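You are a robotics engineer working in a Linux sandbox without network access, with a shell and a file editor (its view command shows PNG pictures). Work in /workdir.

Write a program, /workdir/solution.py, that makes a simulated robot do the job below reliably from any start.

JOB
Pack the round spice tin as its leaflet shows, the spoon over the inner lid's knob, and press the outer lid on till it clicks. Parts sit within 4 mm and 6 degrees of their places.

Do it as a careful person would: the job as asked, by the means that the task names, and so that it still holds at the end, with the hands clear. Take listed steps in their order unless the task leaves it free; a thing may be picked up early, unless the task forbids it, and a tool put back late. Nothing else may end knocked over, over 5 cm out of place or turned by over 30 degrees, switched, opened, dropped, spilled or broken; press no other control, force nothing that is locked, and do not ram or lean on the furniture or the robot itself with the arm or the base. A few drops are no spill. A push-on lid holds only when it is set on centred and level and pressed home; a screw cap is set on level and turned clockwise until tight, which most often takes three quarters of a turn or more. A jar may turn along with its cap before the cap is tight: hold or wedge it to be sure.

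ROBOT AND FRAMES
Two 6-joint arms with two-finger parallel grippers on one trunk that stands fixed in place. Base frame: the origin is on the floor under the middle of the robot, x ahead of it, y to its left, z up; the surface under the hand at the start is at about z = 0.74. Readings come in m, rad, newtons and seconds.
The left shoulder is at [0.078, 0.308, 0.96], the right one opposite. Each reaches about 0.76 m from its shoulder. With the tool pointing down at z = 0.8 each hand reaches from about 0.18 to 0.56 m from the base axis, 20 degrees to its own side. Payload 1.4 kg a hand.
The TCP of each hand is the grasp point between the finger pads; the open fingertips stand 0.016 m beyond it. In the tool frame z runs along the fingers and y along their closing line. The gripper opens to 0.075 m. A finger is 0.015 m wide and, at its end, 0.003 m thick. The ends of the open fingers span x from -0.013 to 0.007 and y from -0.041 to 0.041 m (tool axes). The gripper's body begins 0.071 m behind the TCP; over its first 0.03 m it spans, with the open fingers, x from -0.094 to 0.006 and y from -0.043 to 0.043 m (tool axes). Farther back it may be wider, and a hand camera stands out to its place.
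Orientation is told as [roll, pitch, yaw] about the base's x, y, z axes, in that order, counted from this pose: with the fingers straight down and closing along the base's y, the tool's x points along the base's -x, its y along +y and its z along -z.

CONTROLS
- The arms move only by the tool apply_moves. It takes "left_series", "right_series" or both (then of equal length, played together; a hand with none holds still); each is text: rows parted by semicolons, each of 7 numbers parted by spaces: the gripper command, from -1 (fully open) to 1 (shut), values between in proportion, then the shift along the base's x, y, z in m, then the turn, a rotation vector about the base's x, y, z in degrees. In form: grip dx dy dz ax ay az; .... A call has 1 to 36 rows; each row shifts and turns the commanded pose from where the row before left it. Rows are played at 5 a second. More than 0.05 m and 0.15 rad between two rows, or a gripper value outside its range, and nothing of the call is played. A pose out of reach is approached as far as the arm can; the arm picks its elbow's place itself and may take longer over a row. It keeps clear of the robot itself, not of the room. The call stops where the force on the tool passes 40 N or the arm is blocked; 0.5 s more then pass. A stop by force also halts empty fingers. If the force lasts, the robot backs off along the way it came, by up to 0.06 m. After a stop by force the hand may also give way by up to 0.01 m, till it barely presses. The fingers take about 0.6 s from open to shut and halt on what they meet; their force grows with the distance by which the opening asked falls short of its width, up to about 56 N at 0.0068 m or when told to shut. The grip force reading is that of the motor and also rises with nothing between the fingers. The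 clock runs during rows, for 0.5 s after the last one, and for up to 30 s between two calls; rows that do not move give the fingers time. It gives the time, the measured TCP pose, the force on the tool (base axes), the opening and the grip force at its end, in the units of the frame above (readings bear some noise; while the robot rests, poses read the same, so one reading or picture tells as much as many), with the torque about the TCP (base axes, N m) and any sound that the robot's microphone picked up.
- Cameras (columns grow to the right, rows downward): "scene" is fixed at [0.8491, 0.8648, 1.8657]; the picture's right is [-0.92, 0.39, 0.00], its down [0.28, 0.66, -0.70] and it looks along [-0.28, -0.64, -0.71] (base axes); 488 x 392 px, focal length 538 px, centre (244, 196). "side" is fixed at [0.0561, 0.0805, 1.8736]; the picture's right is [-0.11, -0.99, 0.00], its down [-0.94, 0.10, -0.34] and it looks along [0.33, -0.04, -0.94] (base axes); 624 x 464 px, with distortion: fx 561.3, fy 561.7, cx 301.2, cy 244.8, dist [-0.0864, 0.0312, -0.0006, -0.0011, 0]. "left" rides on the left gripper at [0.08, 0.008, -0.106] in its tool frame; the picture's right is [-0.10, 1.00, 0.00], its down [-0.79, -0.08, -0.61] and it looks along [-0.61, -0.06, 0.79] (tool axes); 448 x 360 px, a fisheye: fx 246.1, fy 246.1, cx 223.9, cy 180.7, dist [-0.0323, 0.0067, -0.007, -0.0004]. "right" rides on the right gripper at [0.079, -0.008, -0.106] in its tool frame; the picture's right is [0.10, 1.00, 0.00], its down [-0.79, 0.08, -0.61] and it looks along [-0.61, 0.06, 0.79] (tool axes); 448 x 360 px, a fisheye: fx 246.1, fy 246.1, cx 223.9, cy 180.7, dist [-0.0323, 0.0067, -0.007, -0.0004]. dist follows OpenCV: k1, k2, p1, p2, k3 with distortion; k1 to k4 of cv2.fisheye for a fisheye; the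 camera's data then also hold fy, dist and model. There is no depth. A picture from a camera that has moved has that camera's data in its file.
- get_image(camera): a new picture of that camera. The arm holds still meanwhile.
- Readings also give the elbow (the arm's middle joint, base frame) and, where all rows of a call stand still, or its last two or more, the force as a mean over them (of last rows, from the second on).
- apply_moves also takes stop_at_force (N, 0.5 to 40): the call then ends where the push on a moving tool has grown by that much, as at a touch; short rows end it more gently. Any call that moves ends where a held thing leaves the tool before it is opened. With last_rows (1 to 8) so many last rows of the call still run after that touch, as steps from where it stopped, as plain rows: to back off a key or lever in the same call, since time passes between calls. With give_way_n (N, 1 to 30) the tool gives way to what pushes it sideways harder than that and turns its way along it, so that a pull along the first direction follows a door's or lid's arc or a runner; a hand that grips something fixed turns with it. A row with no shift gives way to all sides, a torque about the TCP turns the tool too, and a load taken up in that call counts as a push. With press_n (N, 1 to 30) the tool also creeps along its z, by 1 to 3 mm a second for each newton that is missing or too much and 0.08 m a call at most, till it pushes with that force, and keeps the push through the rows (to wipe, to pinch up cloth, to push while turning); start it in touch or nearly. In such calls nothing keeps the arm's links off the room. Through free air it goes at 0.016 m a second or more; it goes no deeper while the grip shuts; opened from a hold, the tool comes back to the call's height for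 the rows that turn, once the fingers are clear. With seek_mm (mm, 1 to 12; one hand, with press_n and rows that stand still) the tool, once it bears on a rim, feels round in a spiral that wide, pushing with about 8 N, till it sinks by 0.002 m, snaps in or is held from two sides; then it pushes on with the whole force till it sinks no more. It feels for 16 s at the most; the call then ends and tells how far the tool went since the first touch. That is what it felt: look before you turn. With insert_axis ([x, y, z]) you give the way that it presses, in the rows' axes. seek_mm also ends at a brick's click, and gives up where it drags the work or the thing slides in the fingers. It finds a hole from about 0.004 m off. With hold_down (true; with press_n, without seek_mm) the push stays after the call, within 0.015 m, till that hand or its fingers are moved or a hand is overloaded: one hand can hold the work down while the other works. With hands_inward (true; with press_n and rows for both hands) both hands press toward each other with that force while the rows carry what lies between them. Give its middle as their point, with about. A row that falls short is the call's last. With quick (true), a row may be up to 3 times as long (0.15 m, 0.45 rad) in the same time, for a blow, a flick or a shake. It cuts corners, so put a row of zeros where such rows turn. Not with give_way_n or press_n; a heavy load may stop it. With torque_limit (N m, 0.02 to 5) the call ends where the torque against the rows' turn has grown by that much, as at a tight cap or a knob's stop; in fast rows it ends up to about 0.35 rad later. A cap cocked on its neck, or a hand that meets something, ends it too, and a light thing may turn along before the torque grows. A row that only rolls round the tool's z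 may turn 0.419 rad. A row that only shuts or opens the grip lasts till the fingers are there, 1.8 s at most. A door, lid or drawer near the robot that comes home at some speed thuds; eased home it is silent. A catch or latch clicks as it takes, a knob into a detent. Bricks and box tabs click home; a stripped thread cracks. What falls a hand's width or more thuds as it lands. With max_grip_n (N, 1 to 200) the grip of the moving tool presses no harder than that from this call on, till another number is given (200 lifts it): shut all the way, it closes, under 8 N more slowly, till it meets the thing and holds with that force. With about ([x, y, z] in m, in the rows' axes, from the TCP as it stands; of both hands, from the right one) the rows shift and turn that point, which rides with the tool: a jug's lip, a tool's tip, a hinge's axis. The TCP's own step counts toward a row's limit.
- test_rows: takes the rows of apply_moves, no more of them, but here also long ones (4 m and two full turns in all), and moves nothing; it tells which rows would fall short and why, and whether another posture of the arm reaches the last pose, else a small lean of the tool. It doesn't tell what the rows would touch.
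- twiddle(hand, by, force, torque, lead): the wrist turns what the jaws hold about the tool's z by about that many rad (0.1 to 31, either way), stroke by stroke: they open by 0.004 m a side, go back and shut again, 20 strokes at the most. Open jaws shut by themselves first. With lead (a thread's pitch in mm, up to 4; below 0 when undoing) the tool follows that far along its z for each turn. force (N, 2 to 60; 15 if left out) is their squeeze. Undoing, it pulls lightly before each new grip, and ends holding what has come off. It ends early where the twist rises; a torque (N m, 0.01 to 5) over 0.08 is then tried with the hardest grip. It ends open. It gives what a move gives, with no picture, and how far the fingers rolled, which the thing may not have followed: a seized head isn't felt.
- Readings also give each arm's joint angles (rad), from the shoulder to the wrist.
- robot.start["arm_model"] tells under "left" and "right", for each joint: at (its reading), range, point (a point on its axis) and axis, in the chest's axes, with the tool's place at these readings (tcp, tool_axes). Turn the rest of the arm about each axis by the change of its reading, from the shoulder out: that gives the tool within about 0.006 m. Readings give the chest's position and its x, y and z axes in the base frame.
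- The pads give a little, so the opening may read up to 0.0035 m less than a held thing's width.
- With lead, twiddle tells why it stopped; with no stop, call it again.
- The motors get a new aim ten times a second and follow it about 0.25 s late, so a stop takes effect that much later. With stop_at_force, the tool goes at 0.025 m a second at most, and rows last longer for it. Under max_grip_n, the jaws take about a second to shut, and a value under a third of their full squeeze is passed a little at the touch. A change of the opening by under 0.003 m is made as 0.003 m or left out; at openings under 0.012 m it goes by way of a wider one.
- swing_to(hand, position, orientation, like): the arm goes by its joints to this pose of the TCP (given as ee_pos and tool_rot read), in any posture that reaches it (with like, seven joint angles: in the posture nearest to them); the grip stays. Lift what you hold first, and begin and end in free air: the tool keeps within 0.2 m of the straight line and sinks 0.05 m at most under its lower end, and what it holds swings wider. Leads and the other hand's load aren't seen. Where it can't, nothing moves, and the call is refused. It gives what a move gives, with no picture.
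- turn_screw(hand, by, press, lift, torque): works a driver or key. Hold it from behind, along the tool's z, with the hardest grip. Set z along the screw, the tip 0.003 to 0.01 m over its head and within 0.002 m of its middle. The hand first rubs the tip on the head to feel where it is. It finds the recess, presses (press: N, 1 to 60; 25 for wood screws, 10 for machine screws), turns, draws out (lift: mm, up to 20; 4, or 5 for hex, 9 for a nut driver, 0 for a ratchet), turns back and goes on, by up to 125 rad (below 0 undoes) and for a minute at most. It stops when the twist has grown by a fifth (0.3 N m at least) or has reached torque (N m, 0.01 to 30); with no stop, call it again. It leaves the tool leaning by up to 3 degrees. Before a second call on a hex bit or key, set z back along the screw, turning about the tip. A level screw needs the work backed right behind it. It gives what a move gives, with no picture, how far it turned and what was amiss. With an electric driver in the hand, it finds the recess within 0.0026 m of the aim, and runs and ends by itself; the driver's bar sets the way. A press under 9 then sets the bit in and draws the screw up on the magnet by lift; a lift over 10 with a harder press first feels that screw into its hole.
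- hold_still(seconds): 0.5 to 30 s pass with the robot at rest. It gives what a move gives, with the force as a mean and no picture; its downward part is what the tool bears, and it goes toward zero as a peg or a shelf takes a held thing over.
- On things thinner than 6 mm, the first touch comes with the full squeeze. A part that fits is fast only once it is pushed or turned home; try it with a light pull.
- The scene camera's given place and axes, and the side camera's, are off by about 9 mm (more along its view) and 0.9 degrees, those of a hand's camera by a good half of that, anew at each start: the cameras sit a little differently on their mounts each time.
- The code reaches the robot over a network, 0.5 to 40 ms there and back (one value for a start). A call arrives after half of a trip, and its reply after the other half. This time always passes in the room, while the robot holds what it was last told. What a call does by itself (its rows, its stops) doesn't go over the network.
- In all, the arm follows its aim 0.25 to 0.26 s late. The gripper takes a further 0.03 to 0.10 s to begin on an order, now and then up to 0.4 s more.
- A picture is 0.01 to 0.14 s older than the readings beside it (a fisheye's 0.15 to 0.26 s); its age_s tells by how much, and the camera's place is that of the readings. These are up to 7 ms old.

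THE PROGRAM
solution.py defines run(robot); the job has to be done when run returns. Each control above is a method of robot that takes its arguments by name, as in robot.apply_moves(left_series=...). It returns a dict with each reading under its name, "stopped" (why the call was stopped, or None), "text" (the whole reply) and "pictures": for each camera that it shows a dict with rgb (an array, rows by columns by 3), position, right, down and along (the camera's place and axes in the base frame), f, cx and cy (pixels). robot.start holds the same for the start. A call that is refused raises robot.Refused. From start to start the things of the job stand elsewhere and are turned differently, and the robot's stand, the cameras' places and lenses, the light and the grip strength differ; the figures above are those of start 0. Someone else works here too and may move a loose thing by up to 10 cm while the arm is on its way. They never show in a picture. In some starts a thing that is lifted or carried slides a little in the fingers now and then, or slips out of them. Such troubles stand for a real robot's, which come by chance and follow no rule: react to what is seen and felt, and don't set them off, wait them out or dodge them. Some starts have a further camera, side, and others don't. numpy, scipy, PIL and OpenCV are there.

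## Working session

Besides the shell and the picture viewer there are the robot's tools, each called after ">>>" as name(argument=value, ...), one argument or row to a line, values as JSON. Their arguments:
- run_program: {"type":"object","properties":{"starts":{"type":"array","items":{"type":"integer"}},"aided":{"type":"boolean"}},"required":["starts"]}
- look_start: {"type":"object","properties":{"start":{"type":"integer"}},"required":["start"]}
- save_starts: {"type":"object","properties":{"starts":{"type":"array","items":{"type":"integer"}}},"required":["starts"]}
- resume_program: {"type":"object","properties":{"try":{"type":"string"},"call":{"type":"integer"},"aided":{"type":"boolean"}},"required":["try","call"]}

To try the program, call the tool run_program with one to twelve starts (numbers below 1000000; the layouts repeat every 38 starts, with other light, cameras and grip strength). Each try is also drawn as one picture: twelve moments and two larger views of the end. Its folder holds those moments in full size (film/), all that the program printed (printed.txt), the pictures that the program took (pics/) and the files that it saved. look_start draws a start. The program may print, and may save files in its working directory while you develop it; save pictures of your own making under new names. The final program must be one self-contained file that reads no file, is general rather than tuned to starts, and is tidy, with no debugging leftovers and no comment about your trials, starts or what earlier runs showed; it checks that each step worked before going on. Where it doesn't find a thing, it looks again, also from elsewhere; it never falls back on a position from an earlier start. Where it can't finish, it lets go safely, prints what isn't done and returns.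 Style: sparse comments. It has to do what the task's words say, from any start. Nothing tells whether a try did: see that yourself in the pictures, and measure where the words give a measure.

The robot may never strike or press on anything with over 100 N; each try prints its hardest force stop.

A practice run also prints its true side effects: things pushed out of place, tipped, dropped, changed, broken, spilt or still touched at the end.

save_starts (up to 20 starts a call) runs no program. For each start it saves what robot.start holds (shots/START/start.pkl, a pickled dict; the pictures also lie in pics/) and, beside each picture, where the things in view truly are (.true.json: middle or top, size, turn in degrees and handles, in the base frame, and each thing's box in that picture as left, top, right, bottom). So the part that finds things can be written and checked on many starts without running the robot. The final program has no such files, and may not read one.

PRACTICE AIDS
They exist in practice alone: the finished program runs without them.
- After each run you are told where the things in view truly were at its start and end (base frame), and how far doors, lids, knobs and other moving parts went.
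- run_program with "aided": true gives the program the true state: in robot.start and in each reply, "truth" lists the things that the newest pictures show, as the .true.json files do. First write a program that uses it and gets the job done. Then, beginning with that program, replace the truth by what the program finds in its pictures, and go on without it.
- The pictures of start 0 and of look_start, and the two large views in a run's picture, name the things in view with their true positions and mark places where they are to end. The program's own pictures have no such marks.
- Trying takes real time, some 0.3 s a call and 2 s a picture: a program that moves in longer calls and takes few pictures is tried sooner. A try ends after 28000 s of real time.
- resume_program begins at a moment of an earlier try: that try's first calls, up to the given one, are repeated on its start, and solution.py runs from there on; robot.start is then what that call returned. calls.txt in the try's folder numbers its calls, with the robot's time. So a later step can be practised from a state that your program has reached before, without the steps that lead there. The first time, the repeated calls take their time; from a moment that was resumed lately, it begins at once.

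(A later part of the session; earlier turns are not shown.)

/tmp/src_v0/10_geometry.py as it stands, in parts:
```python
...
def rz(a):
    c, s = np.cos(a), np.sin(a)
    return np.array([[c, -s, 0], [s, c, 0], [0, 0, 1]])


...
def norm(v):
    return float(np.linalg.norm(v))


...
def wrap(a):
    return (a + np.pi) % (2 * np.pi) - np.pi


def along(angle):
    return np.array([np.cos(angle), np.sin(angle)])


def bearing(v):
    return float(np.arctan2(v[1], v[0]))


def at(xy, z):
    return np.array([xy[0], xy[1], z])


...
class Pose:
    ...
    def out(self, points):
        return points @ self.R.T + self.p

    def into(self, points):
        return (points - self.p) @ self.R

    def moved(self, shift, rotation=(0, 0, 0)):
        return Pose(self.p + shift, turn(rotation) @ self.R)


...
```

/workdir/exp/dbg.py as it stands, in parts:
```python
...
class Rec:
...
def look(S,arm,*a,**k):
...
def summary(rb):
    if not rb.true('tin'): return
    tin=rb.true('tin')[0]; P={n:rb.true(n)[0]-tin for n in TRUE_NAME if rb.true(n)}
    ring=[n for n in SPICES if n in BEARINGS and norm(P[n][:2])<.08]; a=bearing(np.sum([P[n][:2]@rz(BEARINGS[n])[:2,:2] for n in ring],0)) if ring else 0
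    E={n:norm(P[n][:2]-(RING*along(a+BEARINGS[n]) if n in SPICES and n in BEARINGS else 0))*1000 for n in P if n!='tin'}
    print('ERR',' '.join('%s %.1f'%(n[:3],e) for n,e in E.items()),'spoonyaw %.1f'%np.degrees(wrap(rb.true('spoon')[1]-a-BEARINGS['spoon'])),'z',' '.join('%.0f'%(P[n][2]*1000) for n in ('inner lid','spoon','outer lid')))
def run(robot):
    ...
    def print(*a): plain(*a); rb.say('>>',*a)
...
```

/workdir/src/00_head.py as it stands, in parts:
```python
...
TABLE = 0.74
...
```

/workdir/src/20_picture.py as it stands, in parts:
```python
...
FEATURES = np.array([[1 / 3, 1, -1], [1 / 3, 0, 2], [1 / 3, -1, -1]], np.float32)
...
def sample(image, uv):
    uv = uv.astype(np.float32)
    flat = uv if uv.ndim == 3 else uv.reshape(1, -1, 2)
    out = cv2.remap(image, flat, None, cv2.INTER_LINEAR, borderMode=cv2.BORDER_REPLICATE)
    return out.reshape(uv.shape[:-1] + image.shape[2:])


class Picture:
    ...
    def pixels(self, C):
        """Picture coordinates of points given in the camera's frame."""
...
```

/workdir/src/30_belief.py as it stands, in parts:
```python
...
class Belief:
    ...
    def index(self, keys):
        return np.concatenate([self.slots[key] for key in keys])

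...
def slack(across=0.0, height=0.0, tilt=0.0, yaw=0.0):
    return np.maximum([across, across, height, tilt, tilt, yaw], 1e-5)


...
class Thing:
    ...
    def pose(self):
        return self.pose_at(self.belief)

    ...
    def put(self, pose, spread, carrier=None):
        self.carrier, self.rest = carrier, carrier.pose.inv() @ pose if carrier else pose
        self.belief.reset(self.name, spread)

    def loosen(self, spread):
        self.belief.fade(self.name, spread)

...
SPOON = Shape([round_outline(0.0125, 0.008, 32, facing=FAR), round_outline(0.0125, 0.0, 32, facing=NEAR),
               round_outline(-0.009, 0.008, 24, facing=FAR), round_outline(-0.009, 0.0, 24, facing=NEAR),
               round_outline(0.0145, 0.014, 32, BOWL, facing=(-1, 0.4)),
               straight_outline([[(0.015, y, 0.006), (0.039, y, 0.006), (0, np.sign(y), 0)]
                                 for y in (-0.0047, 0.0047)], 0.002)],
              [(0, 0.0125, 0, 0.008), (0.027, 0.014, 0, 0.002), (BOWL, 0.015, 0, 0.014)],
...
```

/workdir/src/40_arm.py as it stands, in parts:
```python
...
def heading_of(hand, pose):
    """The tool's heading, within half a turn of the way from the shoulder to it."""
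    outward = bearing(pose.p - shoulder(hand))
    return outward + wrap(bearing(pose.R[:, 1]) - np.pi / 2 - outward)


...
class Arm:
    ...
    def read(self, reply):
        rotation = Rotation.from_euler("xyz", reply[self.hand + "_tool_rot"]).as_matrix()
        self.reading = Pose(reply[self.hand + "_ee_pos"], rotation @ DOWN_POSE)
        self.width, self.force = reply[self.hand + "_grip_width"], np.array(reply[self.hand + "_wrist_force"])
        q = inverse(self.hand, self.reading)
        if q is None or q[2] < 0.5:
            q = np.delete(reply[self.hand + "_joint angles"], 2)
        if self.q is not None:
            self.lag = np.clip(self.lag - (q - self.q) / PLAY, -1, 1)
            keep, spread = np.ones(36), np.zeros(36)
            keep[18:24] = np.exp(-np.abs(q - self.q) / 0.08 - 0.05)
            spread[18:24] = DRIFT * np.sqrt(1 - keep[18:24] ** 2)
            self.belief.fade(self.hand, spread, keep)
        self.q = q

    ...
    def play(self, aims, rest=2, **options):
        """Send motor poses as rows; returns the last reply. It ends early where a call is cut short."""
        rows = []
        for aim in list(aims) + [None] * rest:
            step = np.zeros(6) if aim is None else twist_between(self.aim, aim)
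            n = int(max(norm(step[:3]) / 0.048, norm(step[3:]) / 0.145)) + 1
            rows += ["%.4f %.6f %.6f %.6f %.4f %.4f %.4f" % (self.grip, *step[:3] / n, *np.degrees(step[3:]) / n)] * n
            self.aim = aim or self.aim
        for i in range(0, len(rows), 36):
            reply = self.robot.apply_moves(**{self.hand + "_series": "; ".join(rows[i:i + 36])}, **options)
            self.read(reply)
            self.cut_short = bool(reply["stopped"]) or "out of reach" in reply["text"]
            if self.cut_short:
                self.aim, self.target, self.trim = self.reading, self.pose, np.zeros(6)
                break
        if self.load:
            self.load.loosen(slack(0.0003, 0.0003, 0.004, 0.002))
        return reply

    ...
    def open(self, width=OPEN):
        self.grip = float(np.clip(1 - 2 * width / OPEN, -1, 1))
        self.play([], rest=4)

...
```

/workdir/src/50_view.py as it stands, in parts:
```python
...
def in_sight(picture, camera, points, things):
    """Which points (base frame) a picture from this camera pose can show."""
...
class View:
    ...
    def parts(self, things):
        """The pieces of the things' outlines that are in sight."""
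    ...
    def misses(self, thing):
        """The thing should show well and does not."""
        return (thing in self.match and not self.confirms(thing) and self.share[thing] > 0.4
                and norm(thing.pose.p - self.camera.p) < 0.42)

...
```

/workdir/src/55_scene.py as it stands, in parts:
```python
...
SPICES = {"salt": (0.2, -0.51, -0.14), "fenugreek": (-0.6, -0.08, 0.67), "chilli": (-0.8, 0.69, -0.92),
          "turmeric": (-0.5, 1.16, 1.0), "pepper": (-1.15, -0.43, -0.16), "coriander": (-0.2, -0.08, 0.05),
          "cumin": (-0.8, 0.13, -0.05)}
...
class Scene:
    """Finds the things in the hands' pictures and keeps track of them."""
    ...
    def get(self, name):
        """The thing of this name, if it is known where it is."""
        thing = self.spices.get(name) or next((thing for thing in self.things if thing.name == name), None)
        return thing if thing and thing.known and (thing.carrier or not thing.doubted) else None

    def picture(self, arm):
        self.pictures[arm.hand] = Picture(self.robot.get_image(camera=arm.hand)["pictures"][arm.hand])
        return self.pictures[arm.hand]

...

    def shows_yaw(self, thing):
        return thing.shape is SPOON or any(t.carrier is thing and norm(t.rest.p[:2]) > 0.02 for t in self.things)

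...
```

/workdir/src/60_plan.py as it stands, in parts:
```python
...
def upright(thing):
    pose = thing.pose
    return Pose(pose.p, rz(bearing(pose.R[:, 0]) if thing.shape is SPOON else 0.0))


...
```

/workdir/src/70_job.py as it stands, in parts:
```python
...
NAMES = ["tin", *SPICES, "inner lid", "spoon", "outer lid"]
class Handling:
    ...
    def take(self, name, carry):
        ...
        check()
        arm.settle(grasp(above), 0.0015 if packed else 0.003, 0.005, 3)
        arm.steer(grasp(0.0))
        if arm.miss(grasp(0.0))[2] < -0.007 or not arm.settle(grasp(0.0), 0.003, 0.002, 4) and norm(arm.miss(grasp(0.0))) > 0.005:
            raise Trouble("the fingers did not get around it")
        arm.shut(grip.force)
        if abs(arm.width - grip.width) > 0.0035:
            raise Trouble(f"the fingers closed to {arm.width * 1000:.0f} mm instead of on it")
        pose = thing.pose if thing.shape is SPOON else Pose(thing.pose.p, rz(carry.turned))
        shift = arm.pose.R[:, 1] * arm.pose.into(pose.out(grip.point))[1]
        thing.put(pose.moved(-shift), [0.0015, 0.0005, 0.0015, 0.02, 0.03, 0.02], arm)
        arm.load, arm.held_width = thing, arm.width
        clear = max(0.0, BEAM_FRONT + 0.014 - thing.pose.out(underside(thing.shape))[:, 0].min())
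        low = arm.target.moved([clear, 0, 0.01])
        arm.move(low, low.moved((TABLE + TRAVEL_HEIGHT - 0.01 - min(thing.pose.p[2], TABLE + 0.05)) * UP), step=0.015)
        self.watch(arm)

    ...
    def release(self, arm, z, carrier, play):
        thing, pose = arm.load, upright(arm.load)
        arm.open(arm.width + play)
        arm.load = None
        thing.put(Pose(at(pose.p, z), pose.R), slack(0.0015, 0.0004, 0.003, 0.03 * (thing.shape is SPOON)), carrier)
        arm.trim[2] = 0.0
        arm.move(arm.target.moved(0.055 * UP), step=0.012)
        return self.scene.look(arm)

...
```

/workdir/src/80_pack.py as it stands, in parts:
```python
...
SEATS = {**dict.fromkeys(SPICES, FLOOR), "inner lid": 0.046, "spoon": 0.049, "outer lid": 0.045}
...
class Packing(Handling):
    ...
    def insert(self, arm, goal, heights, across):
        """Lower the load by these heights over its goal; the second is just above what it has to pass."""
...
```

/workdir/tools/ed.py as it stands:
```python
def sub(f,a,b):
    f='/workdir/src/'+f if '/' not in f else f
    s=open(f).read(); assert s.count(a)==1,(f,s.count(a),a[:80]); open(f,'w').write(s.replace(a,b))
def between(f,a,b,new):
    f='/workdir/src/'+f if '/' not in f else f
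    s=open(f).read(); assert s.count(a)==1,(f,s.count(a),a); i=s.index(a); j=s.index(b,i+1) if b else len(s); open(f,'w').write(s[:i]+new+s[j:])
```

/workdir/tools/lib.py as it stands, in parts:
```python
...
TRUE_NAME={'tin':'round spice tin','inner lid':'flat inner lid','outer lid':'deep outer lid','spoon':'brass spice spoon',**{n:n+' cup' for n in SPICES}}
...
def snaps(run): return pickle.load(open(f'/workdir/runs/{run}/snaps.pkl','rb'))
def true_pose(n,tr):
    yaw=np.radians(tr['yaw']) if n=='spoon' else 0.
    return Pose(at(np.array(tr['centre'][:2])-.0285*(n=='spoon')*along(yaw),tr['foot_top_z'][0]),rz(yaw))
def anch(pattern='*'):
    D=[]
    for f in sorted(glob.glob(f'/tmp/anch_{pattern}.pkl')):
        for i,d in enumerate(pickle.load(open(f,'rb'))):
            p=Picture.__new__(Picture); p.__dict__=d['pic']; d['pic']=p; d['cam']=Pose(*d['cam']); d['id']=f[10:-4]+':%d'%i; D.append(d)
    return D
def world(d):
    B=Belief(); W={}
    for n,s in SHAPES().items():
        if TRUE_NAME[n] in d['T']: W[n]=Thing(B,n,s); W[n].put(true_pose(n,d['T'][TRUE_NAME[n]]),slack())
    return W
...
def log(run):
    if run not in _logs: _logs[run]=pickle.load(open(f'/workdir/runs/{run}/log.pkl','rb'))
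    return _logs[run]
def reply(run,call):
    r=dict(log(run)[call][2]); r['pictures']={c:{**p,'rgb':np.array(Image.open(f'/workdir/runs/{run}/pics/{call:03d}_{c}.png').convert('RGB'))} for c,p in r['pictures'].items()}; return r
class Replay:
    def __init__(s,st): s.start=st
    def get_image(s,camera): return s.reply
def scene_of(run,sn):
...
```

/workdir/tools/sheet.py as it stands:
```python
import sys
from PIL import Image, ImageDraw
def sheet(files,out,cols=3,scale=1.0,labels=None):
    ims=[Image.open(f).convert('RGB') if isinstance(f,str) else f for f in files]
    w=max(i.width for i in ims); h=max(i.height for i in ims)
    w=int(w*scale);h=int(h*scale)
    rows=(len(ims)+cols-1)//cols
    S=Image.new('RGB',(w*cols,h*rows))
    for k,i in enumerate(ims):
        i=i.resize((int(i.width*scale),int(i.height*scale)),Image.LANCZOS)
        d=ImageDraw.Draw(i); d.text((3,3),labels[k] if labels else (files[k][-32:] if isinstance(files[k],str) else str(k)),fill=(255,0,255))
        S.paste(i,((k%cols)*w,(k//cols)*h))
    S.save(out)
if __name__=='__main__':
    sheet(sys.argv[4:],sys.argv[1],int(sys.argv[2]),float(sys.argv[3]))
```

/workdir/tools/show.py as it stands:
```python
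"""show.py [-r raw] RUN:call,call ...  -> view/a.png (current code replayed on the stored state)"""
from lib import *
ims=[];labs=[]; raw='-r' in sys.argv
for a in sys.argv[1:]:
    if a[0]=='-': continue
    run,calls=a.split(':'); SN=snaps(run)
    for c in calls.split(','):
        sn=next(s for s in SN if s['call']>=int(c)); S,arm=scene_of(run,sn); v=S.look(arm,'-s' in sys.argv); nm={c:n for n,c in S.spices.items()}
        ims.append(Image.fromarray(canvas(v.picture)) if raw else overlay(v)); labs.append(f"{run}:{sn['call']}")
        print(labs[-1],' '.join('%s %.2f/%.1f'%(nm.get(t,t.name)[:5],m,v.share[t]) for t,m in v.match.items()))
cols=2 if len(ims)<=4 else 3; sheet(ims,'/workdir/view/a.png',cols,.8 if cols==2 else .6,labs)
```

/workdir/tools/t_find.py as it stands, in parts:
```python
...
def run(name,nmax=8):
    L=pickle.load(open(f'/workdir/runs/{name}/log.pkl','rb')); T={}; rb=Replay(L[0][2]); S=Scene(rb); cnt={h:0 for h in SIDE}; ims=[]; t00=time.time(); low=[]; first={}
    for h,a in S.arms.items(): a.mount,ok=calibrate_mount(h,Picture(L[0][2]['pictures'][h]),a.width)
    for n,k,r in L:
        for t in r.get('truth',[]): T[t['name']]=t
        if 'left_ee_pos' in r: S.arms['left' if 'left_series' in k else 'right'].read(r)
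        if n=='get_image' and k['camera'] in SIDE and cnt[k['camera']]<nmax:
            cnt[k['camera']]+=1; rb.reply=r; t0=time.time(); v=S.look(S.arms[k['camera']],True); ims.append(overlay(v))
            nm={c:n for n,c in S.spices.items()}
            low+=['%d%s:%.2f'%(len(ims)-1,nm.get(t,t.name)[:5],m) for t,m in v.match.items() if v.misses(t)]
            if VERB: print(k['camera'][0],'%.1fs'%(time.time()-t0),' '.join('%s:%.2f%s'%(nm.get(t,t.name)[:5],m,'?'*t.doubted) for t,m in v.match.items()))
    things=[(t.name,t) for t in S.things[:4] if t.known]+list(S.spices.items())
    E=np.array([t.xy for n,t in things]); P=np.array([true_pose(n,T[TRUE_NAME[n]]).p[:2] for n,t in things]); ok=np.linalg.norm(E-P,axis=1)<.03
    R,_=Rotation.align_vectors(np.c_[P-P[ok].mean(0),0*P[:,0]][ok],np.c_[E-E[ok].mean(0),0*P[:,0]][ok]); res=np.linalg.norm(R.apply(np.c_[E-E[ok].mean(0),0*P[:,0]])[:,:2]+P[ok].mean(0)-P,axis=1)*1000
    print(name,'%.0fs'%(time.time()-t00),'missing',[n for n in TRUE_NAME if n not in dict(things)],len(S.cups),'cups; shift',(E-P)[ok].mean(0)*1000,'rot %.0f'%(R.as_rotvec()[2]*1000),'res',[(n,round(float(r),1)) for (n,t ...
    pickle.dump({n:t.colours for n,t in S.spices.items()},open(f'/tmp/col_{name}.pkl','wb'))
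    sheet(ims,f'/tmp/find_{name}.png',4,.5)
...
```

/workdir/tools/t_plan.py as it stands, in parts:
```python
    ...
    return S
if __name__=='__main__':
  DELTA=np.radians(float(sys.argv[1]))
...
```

```bash
cd /workdir && python3 - <<'E'
import sys; sys.path.insert(0,'tools')
from ed import *
between('/workdir/tools/lib.py','def reply(run,call):','class Replay',"""_pics={}
def reply(run,call):
    L=log(run)
    if run not in _pics:
        fs=sorted((f for f in glob.glob(f'/workdir/runs/{run}/pics/*.png') if not os.path.basename(f).startswith('000')),key=lambda f:int(os.path.basename(f).split('_')[0]))
        cs=[i for i,l in enumerate(L) if i and l[2].get('pictures')]; assert len(fs)>=len(cs),(len(fs),len(cs)); _pics[run]=dict(zip(cs,fs[len(fs)-len(cs):]))
    r=dict(L[call][2]); r['pictures']={c:{**p,'rgb':np.array(Image.open(_pics[run][call] if call else f'/workdir/runs/{run}/pics/000_{c}.png').convert('RGB'))} for c,p in r['pictures'].items()}; return r
""")
E
python3 tools/show.py 011_start2:340,347,300,200; grep -n "" runs/011_start5/trace.txt | sed -n 10,75p | cut -d: -f2- | cut -c1-170
```

```text
011_start2:340 tin 0.56/0.4 turme 0.81/0.6 coria 0.60/1.0 chill 0.83/0.2 peppe 1.00/1.0 salt 0.89/0.7 cumin 0.83/1.0
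011_start2:347 tin 0.71/0.7 turme 0.76/0.8 coria 0.56/1.0 chill 0.92/0.8 peppe 0.83/1.0 salt 0.94/1.0 cumin 0.12/1.0 fenug 0.68/0.7
011_start2:300 tin 0.93/0.5 turme 1.00/0.3 coria 0.97/0.7 peppe 0.85/1.0 salt 0.76/0.8 cumin 0.88/1.0 fenug 1.00/0.6
011_start2:204 tin 0.79/0.7 inner 1.00/0.6 outer 0.93/0.3 spoon 0.67/0.3 turme 0.86/0.9 coria 0.50/0.5 chill 1.00/0.5 salt 0.80/0.7 fenug 1.00/1.0
 22 l survey                 tin   est[  0.0   0.0   0.0] m0.86/0.86 err[  0.0   0.0   0.0] t0 F[  0.5   0.2  -1.1] w74.9 0.4s 
 22 PLAN salt right cost 1.0 pitch 20 turned 47 yaw 14 x 0.000 spot None
 26 r take<fetch             salt  est[-22.9 286.2   0.3] m0.90/-1.00 err[  0.1   0.2   0.3] t0 F[ -1.6  -1.9  -0.7] w74.9 0.1s 
 28 r take<fetch             salt  est[-22.9 286.2   0.3] m0.77/-1.00 err[  0.1   0.2   0.3] t0 F[  0.8  -0.7   0.4] w74.9 0.1s 
 37 r take<fetch             salt  est[-24.9 285.8  63.3] m0.67/-1.00 tilt0.7 err[ -0.9   0.8   0.3] t1 F[  0.0   0.5  -1.3] w54.4 0.2s 
 39 r insert                 salt  est[ -1.7  -3.0  61.9] m0.79/0.87 tilt1.6 err[ -0.7   0.0  -0.1] t1 F[  0.9   0.8  -0.2] w54.4 0.2s 
 42 r align<insert           salt  est[ -1.3  -0.1  63.0] m0.82/0.87 tilt0.2 err[ -0.3   0.9  -0.0] t1 F[  2.0   0.1  -1.3] w54.4 0.2s 
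 46 r insert                 salt  est[  2.0   0.7  63.0] m0.79/0.93 tilt0.8 err[ -0.0   0.7   1.0] t2 F[  0.5   0.1   0.2] w54.4 0.1s 
 50 r align<insert           salt  est[ -0.3   0.7  64.4] m0.82/0.98 tilt0.1 err[ -0.3   0.7   0.4] t1 F[ -1.1  -0.7  -0.5] w54.4 0.2s 
 53 r align<insert           salt  est[ -0.5   0.4  51.5] m0.82/0.90 tilt0.0 err[ -0.5   0.4   0.5] t1 F[ -0.7   0.7  -0.5] w54.4 0.1s 
 55 r insert                 salt  est[  0.2   0.5  29.8] m0.85/0.82 tilt0.1 err[  0.2   0.5  -0.2] t1 F[ -0.3   0.7   0.8] w54.4 0.1s 
 57 r insert                 salt  est[ -0.3   0.2  11.7] m0.76/0.83 tilt0.1 err[ -0.3   0.2  -0.3] t1 F[ -0.5   0.2   0.3] w54.4 0.1s 
 61 r release                salt  est[  0.6  -0.2   4.4] m0.54/0.87 err[  0.6   0.8   0.4] t0 F[  0.1   0.0  -2.1] w60.1 0.2s 
 61 PLAN fenugreek right cost 4.2 pitch 20 turned 30 yaw -84 x 0.000 spot None
 64 r take<fetch             fenug est[ 85.5 168.7   0.4] m0.88/0.95 err[ -0.5   0.7   0.4] t0 F[ -2.2  -1.5   0.7] w74.9 0.1s 
 66 r take<fetch             fenug est[ 85.5 168.7   0.4] m0.79/1.00 err[ -0.5   0.7   0.4] t0 F[  1.2  -0.3   0.2] w74.9 0.1s 
 71 r take<fetch             fenug est[ 78.4 164.1  50.2] m0.97/0.74 tilt0.9 err[ -0.6   0.1   3.2] t2 F[ -0.1   0.7  -1.2] w53.3 0.1s 
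 73 r insert                 fenug est[  1.2 -53.4  59.6] m0.81/0.65 tilt1.1 err[ -0.8   0.6   3.6] t3 F[  0.7   1.0  -0.4] w53.3 0.2s 
 76 r align<insert           fenug est[  3.4 -57.3  61.7] m0.88/0.75 tilt0.5 err[ -0.6   1.7   2.7] t2 F[  3.2   0.5  -1.1] w53.3 0.2s 
 79 r align<insert           fenug est[  4.7 -57.7  52.7] m0.84/0.67 tilt0.5 err[ -0.3   1.3   2.7] t2 F[  1.7   0.5  -0.2] w53.3 0.2s 
 81 r insert                 fenug est[  7.7 -57.0  35.5] m0.84/0.72 tilt1.5 err[  0.7   2.0   3.5] t2 F[ -1.6   1.3   0.3] w53.3 0.2s 
 83 r insert                 fenug est[  5.2 -57.1  13.1] m0.72/0.71 tilt0.7 err[  0.2   1.9   3.1] t2 F[  0.4   0.1   0.3] w53.3 0.2s 
 91 r release                fenug est[  0.4 -58.9   4.5] m0.94/0.74 err[  0.4   1.1   0.5] t0 F[  0.6   0.5  -1.5] w59.4 0.2s 
 91 PLAN chilli left cost 5.6 pitch 8 turned -16 yaw -64 x 0.000 spot [ 0.27  -0.125  0.74 ]
 95 l take<fetch             chill est[ 72.4 369.9   0.7] m0.88/0.95 err[ -0.6   0.9   0.7] t0 F[ -2.4   0.8  -1.1] w74.9 0.1s 
 97 l take<fetch             chill est[ 72.4 369.8   0.7] m0.85/0.69 err[ -0.6   0.8   0.7] t0 F[ -0.8  -0.3   0.8] w74.9 0.1s 
102 l take<fetch             chill est[ 65.7 371.6  54.1] m0.82/0.84 tilt0.2 err[ -1.3  -0.4   3.1] t2 F[ -1.1   0.9  -1.6] w53.3 0.1s 
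104 l set_down<fetch         chill est[-172.4  77.3  60.0] m0.81/0.69 tilt0.4 err[ -0.4   0.3   2.0] t1 F[ -1.2   2.1  -0.7] w53.3 0.1s 
111 l release<set_down<fetch chill est[-172.0  75.8   0.5] m1.00/0.70 err[ -0.0   0.8   0.5] t0 F[  0.4   0.3  -1.4] w71.3 0.1s 
111 PLAN chilli right cost 2.4 pitch 8 turned 60 yaw 12 x 0.000 spot None
115 r take<fetch             chill est[-171.9  75.6   0.3] m1.00/0.77 err[  0.1   0.6   0.3] t0 F[ -1.1   0.1  -1.0] w74.9 0.2s 
117 r take<fetch             chill est[-171.9  75.6   0.2] m0.92/0.74 err[  0.1   0.6   0.2] t0 F[ -0.2   0.4   1.0] w74.9 0.1s 
122 r take<fetch             chill est[-178.6  71.8  62.2] m0.85/0.80 tilt1.1 err[ -0.6   0.8   2.2] t1 F[  0.1  -0.6  -2.4] w54.0 0.2s 
124 r insert                 chill est[-54.1 -26.5  64.7] m0.79/0.95 tilt0.6 err[ -0.1   0.5   2.7] t2 F[ -0.9  -0.1   0.1] w54.0 0.2s 
127 r align<insert           chill est[-50.8 -29.5  63.9] m0.82/0.93 tilt0.1 err[  0.2   0.5   2.9] t2 F[ -0.9  -0.7  -0.9] w54.0 0.2s 
130 r align<insert           chill est[-49.7 -29.5  50.3] m0.85/0.96 tilt0.2 err[ -0.7   0.5   3.3] t2 F[ -0.2   0.0  -1.0] w54.0 0.2s 
132 r insert                 chill est[-48.3 -29.2  31.1] m0.80/0.82 tilt0.7 err[ -0.3   0.8   3.1] t1 F[  0.7   0.4   1.0] w54.0 0.1s 
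134 r insert                 chill est[-49.6 -29.5  12.8] m0.60/0.97 tilt0.1 err[ -0.6   0.5   3.8] t2 F[  0.3   0.2  -0.7] w54.0 0.3s 
142 r release                chill est[-48.3 -29.7   4.5] m0.91/0.98 err[ -1.3  -0.7   0.5] t0 F[  0.1   0.3  -0.9] w59.8 0.2s 
142 PLAN turmeric right cost 3.4 pitch 0 turned 46 yaw -49 x 0.000 spot None
145 r take<fetch             turme est[-201.1 173.8   0.7] m0.79/0.89 err[ -0.1  -0.2   0.7] t0 F[ -0.6  -0.9   0.0] w74.9 0.1s 
147 r take<fetch             turme est[-201.1 173.8   0.7] m0.83/0.93 err[ -0.1  -0.2   0.7] t0 F[  0.0   0.2   1.3] w74.9 0.1s 
151 r take<fetch             turme est[-204.6 169.9  59.0] m0.85/0.88 tilt0.6 err[ -1.6  -0.1   3.0] t1 F[ -0.1   0.8  -2.5] w54.0 0.1s 
153 r insert                 turme est[-53.6  25.7  67.5] m0.71/0.79 tilt2.3 err[ -2.6  -1.3   1.5] t1 F[ -0.6   0.4   0.0] w54.0 0.4s 
155 r align<insert           turme est[-51.7  28.2  62.9] m0.78/0.75 tilt0.7 err[ -2.7  -0.8   1.9] t2 F[  0.2   0.5  -1.3] w54.0 0.2s 
158 r align<insert           turme est[-50.3  27.8  50.8] m0.72/0.84 tilt0.4 err[ -2.3  -1.2   1.8] t2 F[  0.7   1.0  -0.1] w54.0 0.2s 
160 r insert                 turme est[-49.2  28.3  30.6] m0.58/0.72 tilt0.4 err[ -2.2  -0.7   1.6] t2 F[  1.4  -0.4  -0.5] w54.0 0.2s 
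162 r insert                 turme est[-49.7  28.0  11.6] m0.56/0.86 tilt0.6 err[ -1.7  -1.0   1.6] t2 F[ -0.3   0.0  -0.4] w54.0 0.2s 
166 r release                turme est[-52.7  27.2   4.5] m0.65/0.82 err[ -0.7   0.2   0.5] t0 F[ -0.6  -0.6  -0.7] w59.8 0.2s 
166 PLAN pepper right cost 3.5 pitch 15 turned 70 yaw 82 x 0.000 spot None
169 r take<fetch             peppe est[-155.8 292.4   0.6] m0.98/-1.00 err[ -1.8  -0.6   0.6] t0 F[ -0.1  -0.4  -0.6] w74.9 0.1s 
171 r take<fetch             peppe est[-155.8 292.4   0.6] m0.81/-1.00 err[ -1.8  -0.6   0.6] t0 F[ -0.4   0.0   1.0] w74.9 0.1s 
176 r take<fetch             peppe est[-160.1 286.7  53.5] m0.88/-1.00 tilt1.1 err[ -2.1  -0.3   3.5] t2 F[  1.3   0.1  -2.1] w54.7 0.1s 
178 r insert                 peppe est[  2.1  56.8  67.0] m0.91/0.52 tilt0.7 err[ -0.9  -0.2   4.0] t2 F[ -1.5   0.1  -0.2] w54.7 0.4s 
181 r align<insert           peppe est[ -0.3  56.6  66.1] m0.91/0.66 tilt0.3 err[ -0.3  -0.4   4.1] t2 F[  0.3   0.9  -0.5] w54.7 0.2s 
185 r align<insert           peppe est[ -1.4  58.0  49.5] m0.94/0.76 tilt0.1 err[ -0.4   0.0   3.5] t2 F[ -0.7   0.2   0.7] w54.7 0.2s 
187 r insert                 peppe est[  0.3  59.5  31.0] m0.91/0.72 tilt0.3 err[ -0.7  -0.5   4.0] t1 F[ -0.1  -1.6  -0.2] w54.7 0.1s 
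189 r insert                 peppe est[ -1.6  58.5  12.6] m0.81/0.56 tilt0.5 err[ -0.6  -0.5   2.6] t2 F[  1.5  -1.4   0.2] w54.7 0.1s 
197 r release                peppe est[ -4.3  59.5   4.7] m0.96/0.57 err[ -0.3  -0.5   0.7] t0 F[ -0.3  -0.8  -1.0] w60.8 0.2s 
197 PLAN coriander right cost 2.9 pitch 15 turned 44 yaw 27 x 0.000 spot None
200 r take<fetch             coria est[-78.0 191.5   1.1] m0.79/0.87 err[ -1.0   0.5   1.1] t0 F[ -0.9  -0.4   0.0] w74.9 0.1s 
202 r take<fetch             coria est[-78.0 191.5   1.1] m0.75/0.89 err[ -1.0   0.5   1.1] t0 F[ -0.2   0.0   1.1] w74.9 0.1s 
207 r take<fetch             coria est[-82.4 185.2  57.0] m1.00/0.88 tilt0.6 err[ -1.4   0.2   4.0] t2 F[ -0.6  -0.6  -2.1] w54.4 0.1s 
209 r insert                 coria est[ 52.4  29.8  68.2] m1.00/0.86 tilt0.6 err[ -0.6  -1.2   4.2] t2 F[  0.0  -0.6  -0.3] w54.4 0.2s 
211 r align<insert           coria est[ 48.1  31.4  63.6] m1.00/0.82 tilt0.4 err[ -1.9  -0.6   4.6] t2 F[  0.2  -0.4  -0.1] w54.4 0.2s 
213 r align<insert           coria est[ 49.7  31.5  53.9] m1.00/0.83 tilt0.1 err[ -0.3  -0.5   4.9] t2 F[  0.2   0.8   0.1] w54.4 0.2s 
```

View /workdir/view/a.png

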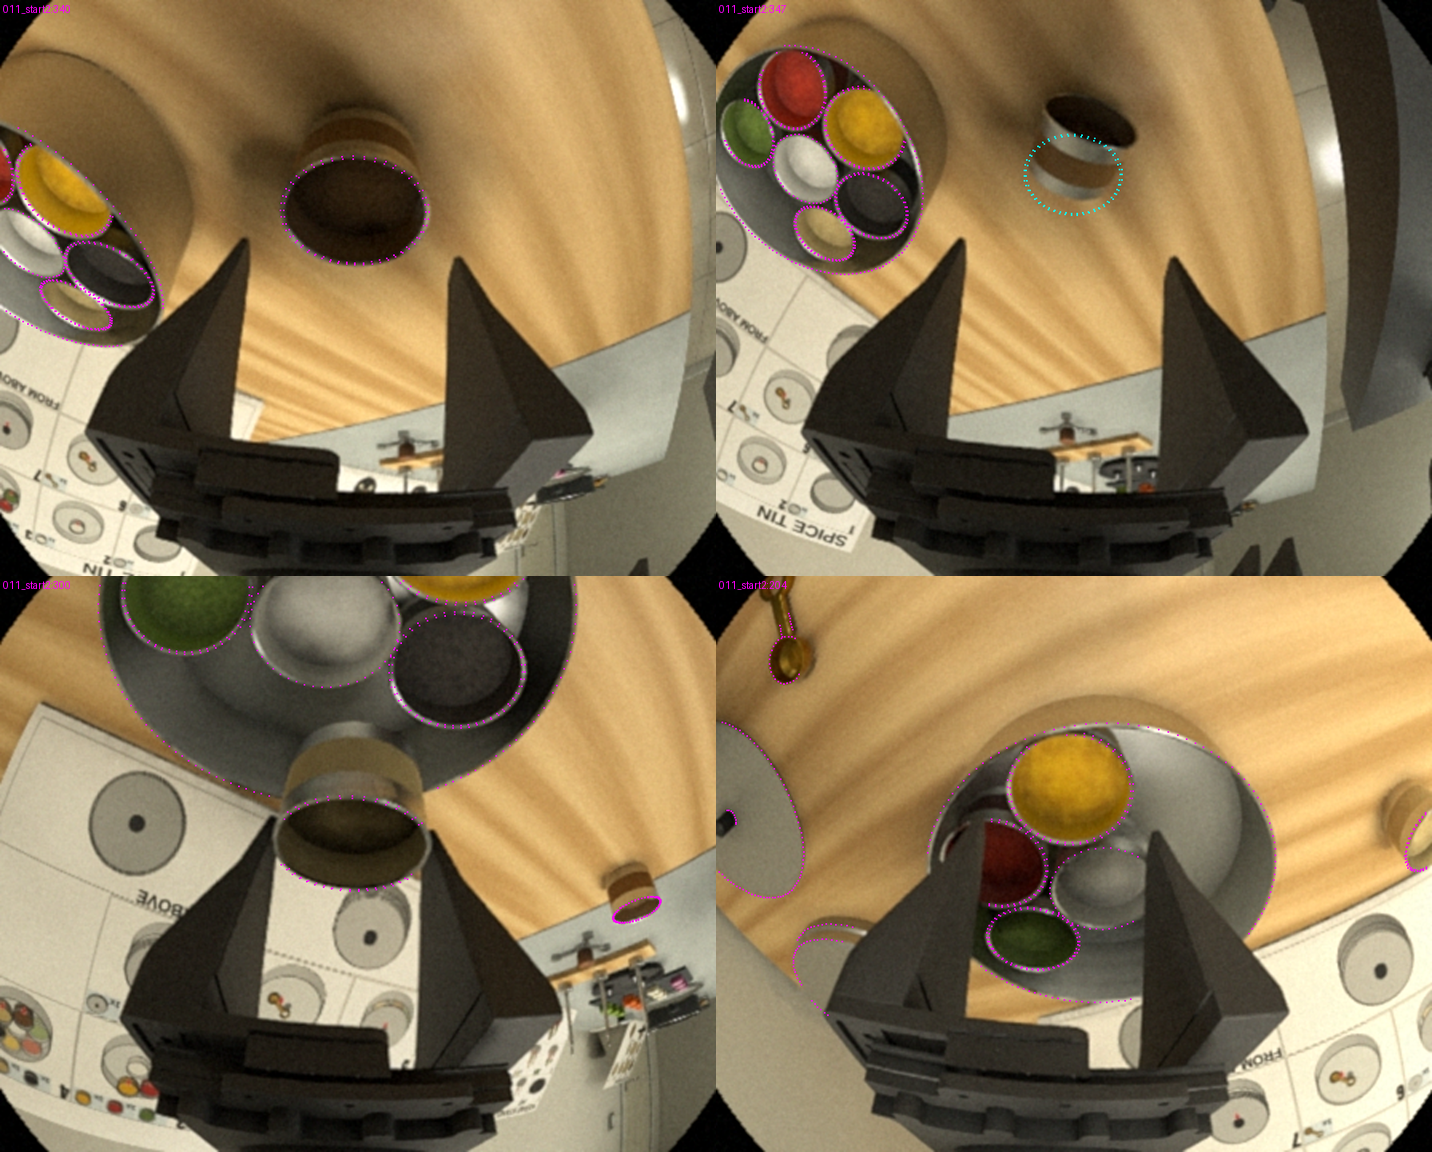

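```bash
cd /workdir && cat > tools/zoom.py <<'E'
"""zoom.py name RUN:call,... : crop round the thing, raw and with outline"""
from lib import *
name=sys.argv[1]; ims=[];labs=[]
for a in sys.argv[2:]:
    if a[0]=='-': continue
    run,calls=a.split(':'); SN=snaps(run)
    for c in calls.split(','):
        sn=next(s for s in SN if s['call']>=int(c)); S,arm=scene_of(run,sn); v=S.look(arm); n=sn['target'] if name=='.' else name.replace('_',' ')
        t=S.spices.get(n) or next(x for x in S.things if x.name==n); cam=v.camera
        uv=v.picture.pixels(cam.into(t.pose.out(np.vstack([o.points for o in t.outlines])))); lo,hi=np.maximum(uv.min(0),0),np.minimum(uv.max(0),[448,360]); c0=(lo+hi)/2; h=(hi-lo).max()/2*1.15+4; N=480; k=N/(2*h)
        M=np.array([[1/k,0,c0[0]-h],[0,1/k,c0[1]-h]]); im=cv2.warpAffine(v.picture.rgb,M,(N,N),flags=cv2.INTER_CUBIC|cv2.WARP_INVERSE_MAP); im=(255*(im.clip(0,255)/255)**.7).astype(np.uint8)
        if '-r' not in sys.argv:
          for i,(tt,o) in enumerate(v.parts([t])):
            for u,w in (v.picture.pixels(cam.into(t.pose.out(o.points)))-c0+h)*k:
                if 0<=u<N-2 and 0<=w<N-2: im[int(w):int(w)+2,int(u):int(u)+2]=[(255,0,255),(0,255,255),(0,255,0),(255,0,0),(0,0,255),(255,255,0)][i%6]
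        ims.append(Image.fromarray(im)); labs.append(f"{run}:{sn['call']} {n} {v.match.get(t,-1):.2f}")
sheet(ims,'/workdir/view/a.png',3,1,labs)
E
python3 tools/zoom.py . 011_start5:39,73,127,155,181,211
```

```text
(no output)
```

View /workdir/view/a.png

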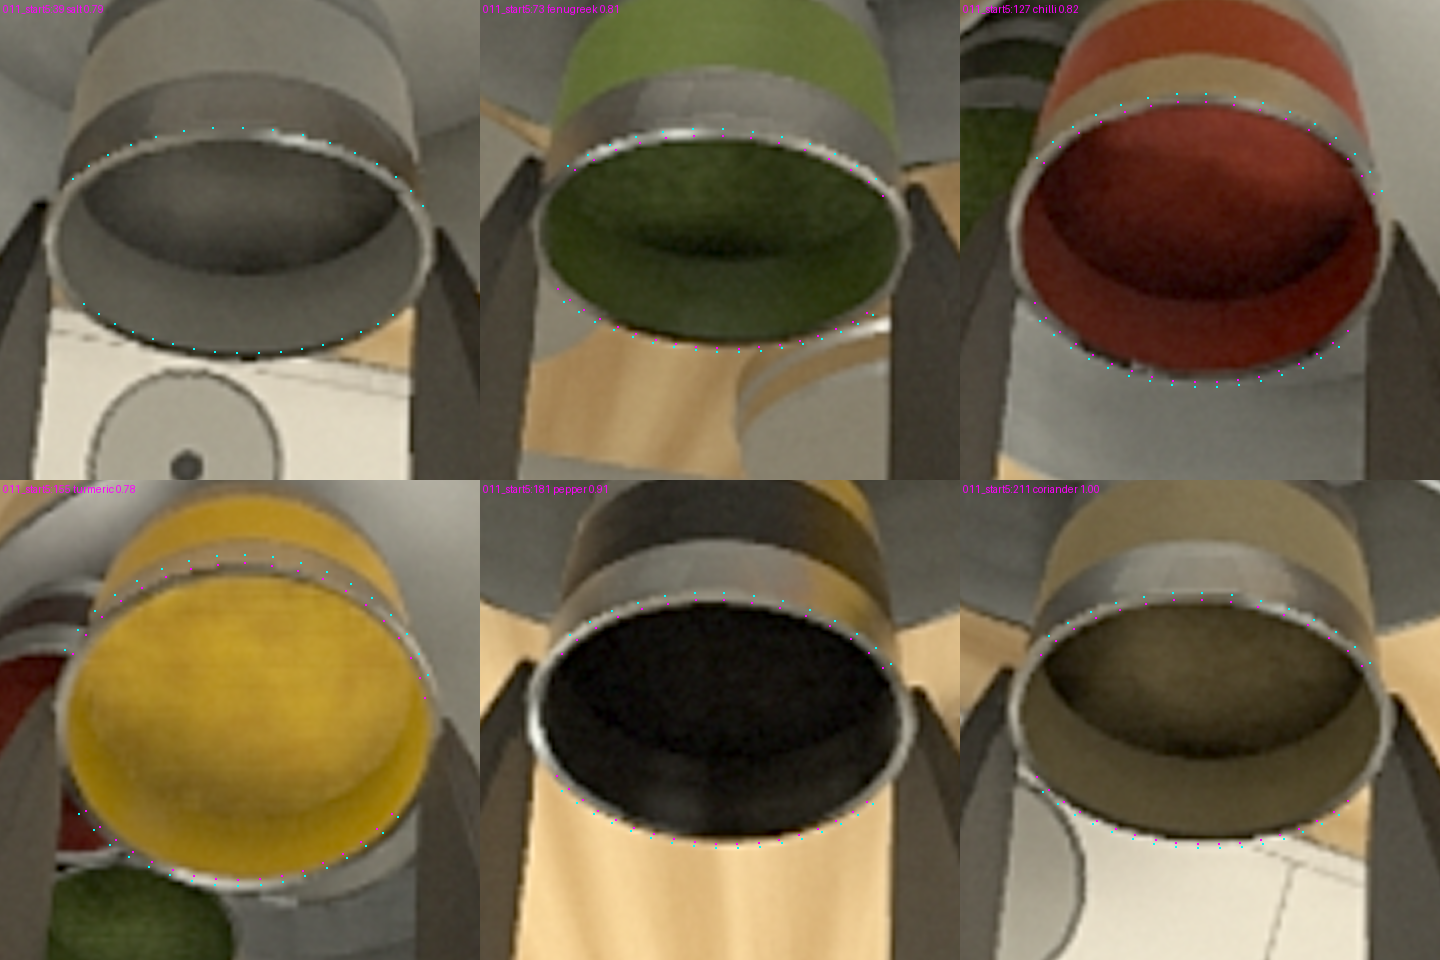

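```bash
cd /workdir && cat > tools/replay.py <<'E'
"""replay.py [-v] [-p patch.py] runs : run the current perception over a logged run, errors against truth"""
from lib import *
import multiprocessing as mp
def replay(run,hook=None,upto=1e9):
    L=log(run); SN=snaps(run); at_call={s['call']:s for s in SN}; rb=Replay(reply(run,0)); S=Scene(rb); out=[]
    for h,a in S.arms.items(): a.mount=Pose(*SN[-1]['arms'][h]['mount'])
    for i,(n,k,r) in enumerate(L):
        if i>upto: break
        nxt=next((s for s in SN if s['call']>=i),None)
        if nxt is None: break
        if n=='apply_moves':
            h='left' if 'left_series' in k else 'right'; arm=S.arms[h]; arm.read(r); g=float(k[h+'_series'].split()[0]); arm.grip=g
            if arm.load: arm.load.loosen(slack(0.0003,0.0003,0.004,0.002))
            if not arm.load and g>.99 and nxt['arms'][h]['load'] and S.get(nxt['target']):
                t=S.get(nxt['target']); grip=min(t.shape.grips,key=lambda x:abs(x.width-arm.width)); S.grasped(arm,t,grip)
            elif arm.load and g<.99:
                d=next((d for d in nxt['things'] if d['name']==nxt['target']),None); tin=bool(d and d['carrier']=='tin')
                if abs(L[i-1][2].get(h+'_grip_width',arm.held_width)-arm.held_width)>.005: t=arm.load; S.released(arm,TABLE,None); t.doubted=True
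                else: S.released(arm,TABLE+(SEATS[nxt['target']] if tin else 0),S.tin if tin else None)
        elif i in at_call:
            sn=at_call[i]; arm=S.arms[sn['hand']]; rb.reply=reply(run,i); v=S.look(arm,'survey' in sn['tag'] or 'locate' in sn['tag'])
            if hook: hook(S,v,sn)
            T=sn['truth']
            if TRUE_NAME['tin'] not in T or not S.tin.known or 'survey' in sn['tag']: continue
            tin=true_pose('tin',T[TRUE_NAME['tin']]); H=rz(heading_of(arm.hand,arm.pose))
            for name in NAMES:
                t=S.spices.get(name) or next((x for x in S.things if x.name==name),None)
                if not t or not t.known or TRUE_NAME[name] not in sn['fresh'] or t not in v.match: continue
                tp=true_pose(name,T[TRUE_NAME[name]]); e=(t.pose.p-S.tin.pose.p-tp.p+tin.p)@H*1000
                where='held' if t is arm.load else 'packed' if t.carrier else 'table'
                if where=='held' and norm((tp.p-tin.p)[:2])>.08: where='lifted'
                out.append(dict(run=run,call=i,tag=sn['tag'],name=name,where=where,e=e,m=v.match[t],share=v.share[t],miss=v.misses(t),yaw=np.degrees(wrap(bearing(t.pose.R[:,0])-bearing(tp.R[:,0]))),tilt=T[TRUE_NAME[name]]['tilt'],z=(tp.p-tin.p)[2]*1000,pitch=np.degrees(np.arccos(-arm.pose.R[2,2]))))
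    return out
def report(O):
    for where in ('held','packed','table'):
        for name in NAMES:
            o=[x for x in O if x['name']==name and x['where']==where and x['share']>.3 and x['tilt']<10]
            if not o or where=='table' and name in list(SPICES)[2:]: continue
            e=np.array([x['e'] for x in o]); print('%-6s %-9s n%3d mean'%(where,name,len(o)),e.mean(0),'sd',e.std(0),'max %.1f'%np.linalg.norm(e[:,:2],axis=1).max(),'m %.2f miss %d'%(np.mean([x['m'] for x in o]),sum(x['miss'] for x in o)),'yaw %.1f'%np.abs([x['yaw'] for x in o]).max() if name=='spoon' else '')
if __name__=='__main__':
    A=sys.argv[1:]
    if '-p' in A:
        import lib; i=A.index('-p'); exec(open(A[i+1]).read(),lib.__dict__); globals().update({k:v for k,v in lib.__dict__.items() if k[0]!='_'}); del A[i:i+2]
    runs=[os.path.basename(f) for a in A if a[0]!='-' for f in sorted(glob.glob('/workdir/runs/'+a))]
    cv2.setNumThreads(1)
    with mp.Pool(2) as p: O=sum(p.map(replay,runs,1),[])
    pickle.dump(O,open('/tmp/replay.pkl','wb')); report(O)
E
python3 - <<'E'
import sys; sys.path.insert(0,'/workdir/tools')
from ed import *
sub('70_job.py','''        pose = thing.pose if thing.shape is SPOON else Pose(thing.pose.p, rz(carry.turned))
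        shift = arm.pose.R[:, 1] * arm.pose.into(pose.out(grip.point))[1]
        thing.put(pose.moved(-shift), [0.0015, 0.0005, 0.0015, 0.02, 0.03, 0.02], arm)
        arm.load, arm.held_width = thing, arm.width
''','''        self.scene.grasped(arm, thing, grip)
''')
sub('70_job.py','''        thing, pose = arm.load, upright(arm.load)
        arm.open(arm.width + play)
        arm.load = None
        thing.put(Pose(at(pose.p, z), pose.R), slack(0.0015, 0.0004, 0.003, 0.03 * (thing.shape is SPOON)), carrier)
''','''        arm.open(arm.width + play)
        self.scene.released(arm, z, carrier)
''')
sub('55_scene.py','''    def shows_yaw(self, thing):''','''    def grasped(self, arm, thing, grip):
        pose = thing.pose if thing.shape is SPOON else Pose(thing.pose.p, rz(heading_of(arm.hand, arm.pose)))
        shift = arm.pose.R[:, 1] * arm.pose.into(pose.out(grip.point))[1]
        thing.put(pose.moved(-shift), [0.0015, 0.0005, 0.0015, 0.02, 0.03, 0.02], arm)
        arm.load, arm.held_width = thing, arm.width

    def released(self, arm, z, carrier):
        thing, pose, arm.load = arm.load, upright(arm.load), None
        thing.put(Pose(at(pose.p, z), pose.R), slack(0.0015, 0.0004, 0.003, 0.03 * (thing.shape is SPOON)), carrier)

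    def shows_yaw(self, thing):''')
E
export OMP_NUM_THREADS=1 OPENBLAS_NUM_THREADS=1; time python3 tools/replay.py '011_*'
cat > /tmp/band.py <<'E'
from lib import *
D=anch(); zs=np.arange(-4,46,.5); acc={n:[] for n in SPICES}
for d in D:
    W=world(d)
    for n in SPICES:
        if n not in W: continue
        p=W[n].pose.p; ray=d['cam'].p-p
        if norm(ray)>.3 or norm(ray[:2])/norm(ray)<.45: continue
        a=bearing(ray)+np.linspace(-.5,.5,9); P=p+np.stack([np.c_[.028*along(a).T,np.full(9,z/1000)] for z in zs])
        if not in_sight(d['pic'],d['cam'],P.reshape(-1,3),[t for k,t in W.items() if k!=n]).all(): continue
        f=(np.log(sample(d['pic'].rgb,d['pic'].pixels(d['cam'].into(P)))+6)@FEATURES).mean(1); acc[n].append(f)
for n,f in acc.items():
    g=np.abs(np.diff(np.array(f),axis=1)).sum(2).mean(0); z=zs[:-1]+.25
    print(n,len(f),[ '%.1f'%((z[m]*g[m]**4).sum()/(g[m]**4).sum()) for m in ((z>-4)&(z<4),(z>5)&(z<20),(z>22)&(z<37))],'steel-band',np.mean([x[(zs>34)&(zs<38)].mean(0)-x[(zs>18)&(zs<26)].mean(0) for x in f],0),np.std([x[(zs>34)&(zs<38)].mean(0)-x[(zs>18)&(zs<26)].mean(0) for x in f],0))
E
cd tools && PYTHONPATH=. python3 /tmp/band.py
```

```text
held   salt      n 26 mean [-0.2   0.1   0.12] sd [0.46 0.42 0.43] max 1.0 m 0.75 miss 0 
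held   fenugreek n 46 mean [ 14.78   1.13 -14.32] sd [24.12  1.02 26.9 ] max 59.8 m 0.69 miss 3 
held   chilli    n 20 mean [-0.39 -0.14  2.55] sd [0.35 0.56 0.62] max 1.2 m 0.76 miss 0 
held   turmeric  n 20 mean [-0.62 -0.74  1.99] sd [0.32 0.79 0.92] max 2.5 m 0.70 miss 0 
held   pepper    n 22 mean [-0.69  0.53  2.42] sd [0.58 0.31 1.24] max 1.8 m 0.77 miss 0 
held   coriander n 42 mean [-0.85 -0.09  3.06] sd [0.43 0.42 0.59] max 1.9 m 0.91 miss 0 
held   cumin     n 12 mean [-0.41 -0.58  2.9 ] sd [0.4  0.49 1.09] max 1.4 m 0.76 miss 0 
held   inner lid n 19 mean [-1.6  -0.03  3.43] sd [1.41 0.63 1.76] max 5.6 m 0.77 miss 0 
held   spoon     n 13 mean [-1.11 -0.4   1.83] sd [0.52 0.38 1.01] max 2.1 m 0.81 miss 0 yaw 1.2
held   outer lid n 12 mean [-1.14  1.61  4.78] sd [0.7 1.4 2.3] max 4.1 m 0.60 miss 0 
packed salt      n230 mean [-0.01 -0.14  0.52] sd [0.66 0.75 0.21] max 4.8 m 0.62 miss 52 
packed fenugreek n147 mean [-0.26 -0.57 -0.21] sd [0.65 0.6  0.24] max 2.0 m 0.88 miss 8 
packed chilli    n 99 mean [-0.69 -0.3  -0.23] sd [0.5  0.9  0.37] max 2.9 m 0.79 miss 7 
packed turmeric  n119 mean [-0.32  0.28 -0.43] sd [0.46 0.37 0.35] max 1.6 m 0.83 miss 6 
packed pepper    n 83 mean [-0.36  0.21 -0.09] sd [0.19 0.3  0.32] max 1.2 m 0.85 miss 6 
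packed coriander n 41 mean [-0.09 -1.04  0.16] sd [1.   1.44 0.2 ] max 3.7 m 0.41 miss 13 
packed cumin     n 16 mean [-0.73 -0.44  0.12] sd [0.61 0.6  0.21] max 1.4 m 0.41 miss 8 
packed inner lid n 25 mean [-0.6  -0.62  0.82] sd [1.05 0.66 0.34] max 2.3 m 0.52 miss 8 
packed spoon     n  2 mean [-0.25  0.24  0.46] sd [1.02 0.74 0.14] max 1.4 m 0.95 miss 0 yaw 0.5
packed outer lid n  2 mean [ 0.87  1.56 -0.22] sd [0.53 1.29 0.06] max 2.9 m 0.68 miss 0 
table  tin       n353 mean [0. 0. 0.] sd [0. 0. 0.] max 0.0 m 0.83 miss 2 
table  salt      n 11 mean [ 0.52 -0.18  0.24] sd [0.81 0.32 0.28] max 2.1 m 0.89 miss 0 
table  fenugreek n 64 mean [ 3.32 -2.71 -2.93] sd [18.67 13.42 12.17] max 68.7 m 0.73 miss 11 
table  inner lid n 73 mean [ 0.08 -0.64  0.45] sd [0.59 0.83 0.26] max 1.9 m 0.99 miss 0 
table  spoon     n138 mean [-0.02  0.23  0.78] sd [0.79 0.79 0.24] max 2.3 m 0.81 miss 0 yaw 16.2
table  outer lid n109 mean [-0.57 -0.83  0.14] sd [0.86 0.91 0.17] max 2.8 m 0.86 miss 0 
real	1m19.813s
user	2m26.953s
sys	0m2.066s
Traceback (most recent call last):
  File "/tmp/band.py", line 1, in <module>
    from lib import *
  File "/workdir/tools/lib.py", line 2, in <module>
    for _f in sorted(glob.glob('/workdir/src/[0-8]*.py')): exec(compile(open(_f).read(),_f,'exec'))
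                                                           ~~~~^^^^^^^^^^^^^^^^^^^^^^^^^^^^^^^^^^^^
  File "/workdir/src/00_head.py", line 5, in <module>
    import cv2
ModuleNotFoundError: No module named 'cv2'
```

```bash
cd /workdir && cp /tmp/band.py tools/t_band.py && python3 tools/t_band.py; python3 tools/zoom.py salt 011_start5:91,142,166,197; cp view/a.png view/b.png;  python3 tools/zoom.py salt 011_start5:91,142,197 011_start0:150,200,300
```

```text
salt 16 ['-0.1', '15.4', '34.1'] steel-band [-0.24  0.33  0.11] [0.12 0.07 0.02]
fenugreek 4 ['1.4', '15.5', '31.5'] steel-band [ 0.5  -0.19 -0.76] [0.13 0.07 0.03]
chilli 9 ['0.5', '15.9', '31.7'] steel-band [ 0.68 -0.97  0.42] [0.16 0.25 0.11]
turmeric 17 ['-0.1', '16.3', '31.2'] steel-band [ 0.55 -1.43 -1.17] [0.13 0.25 0.23]
pepper 3 ['0.1', '17.6', '32.3'] steel-band [ 1.07 -0.13 -0.06] [0.12 0.06 0.05]
coriander 10 ['0.2', '14.4', '32.6'] steel-band [-0.04  0.05 -0.03] [0.23 0.09 0.03]
cumin 22 ['1.0', '15.7', '31.8'] steel-band [ 0.59 -0.42 -0.13] [0.21 0.09 0.03]
```

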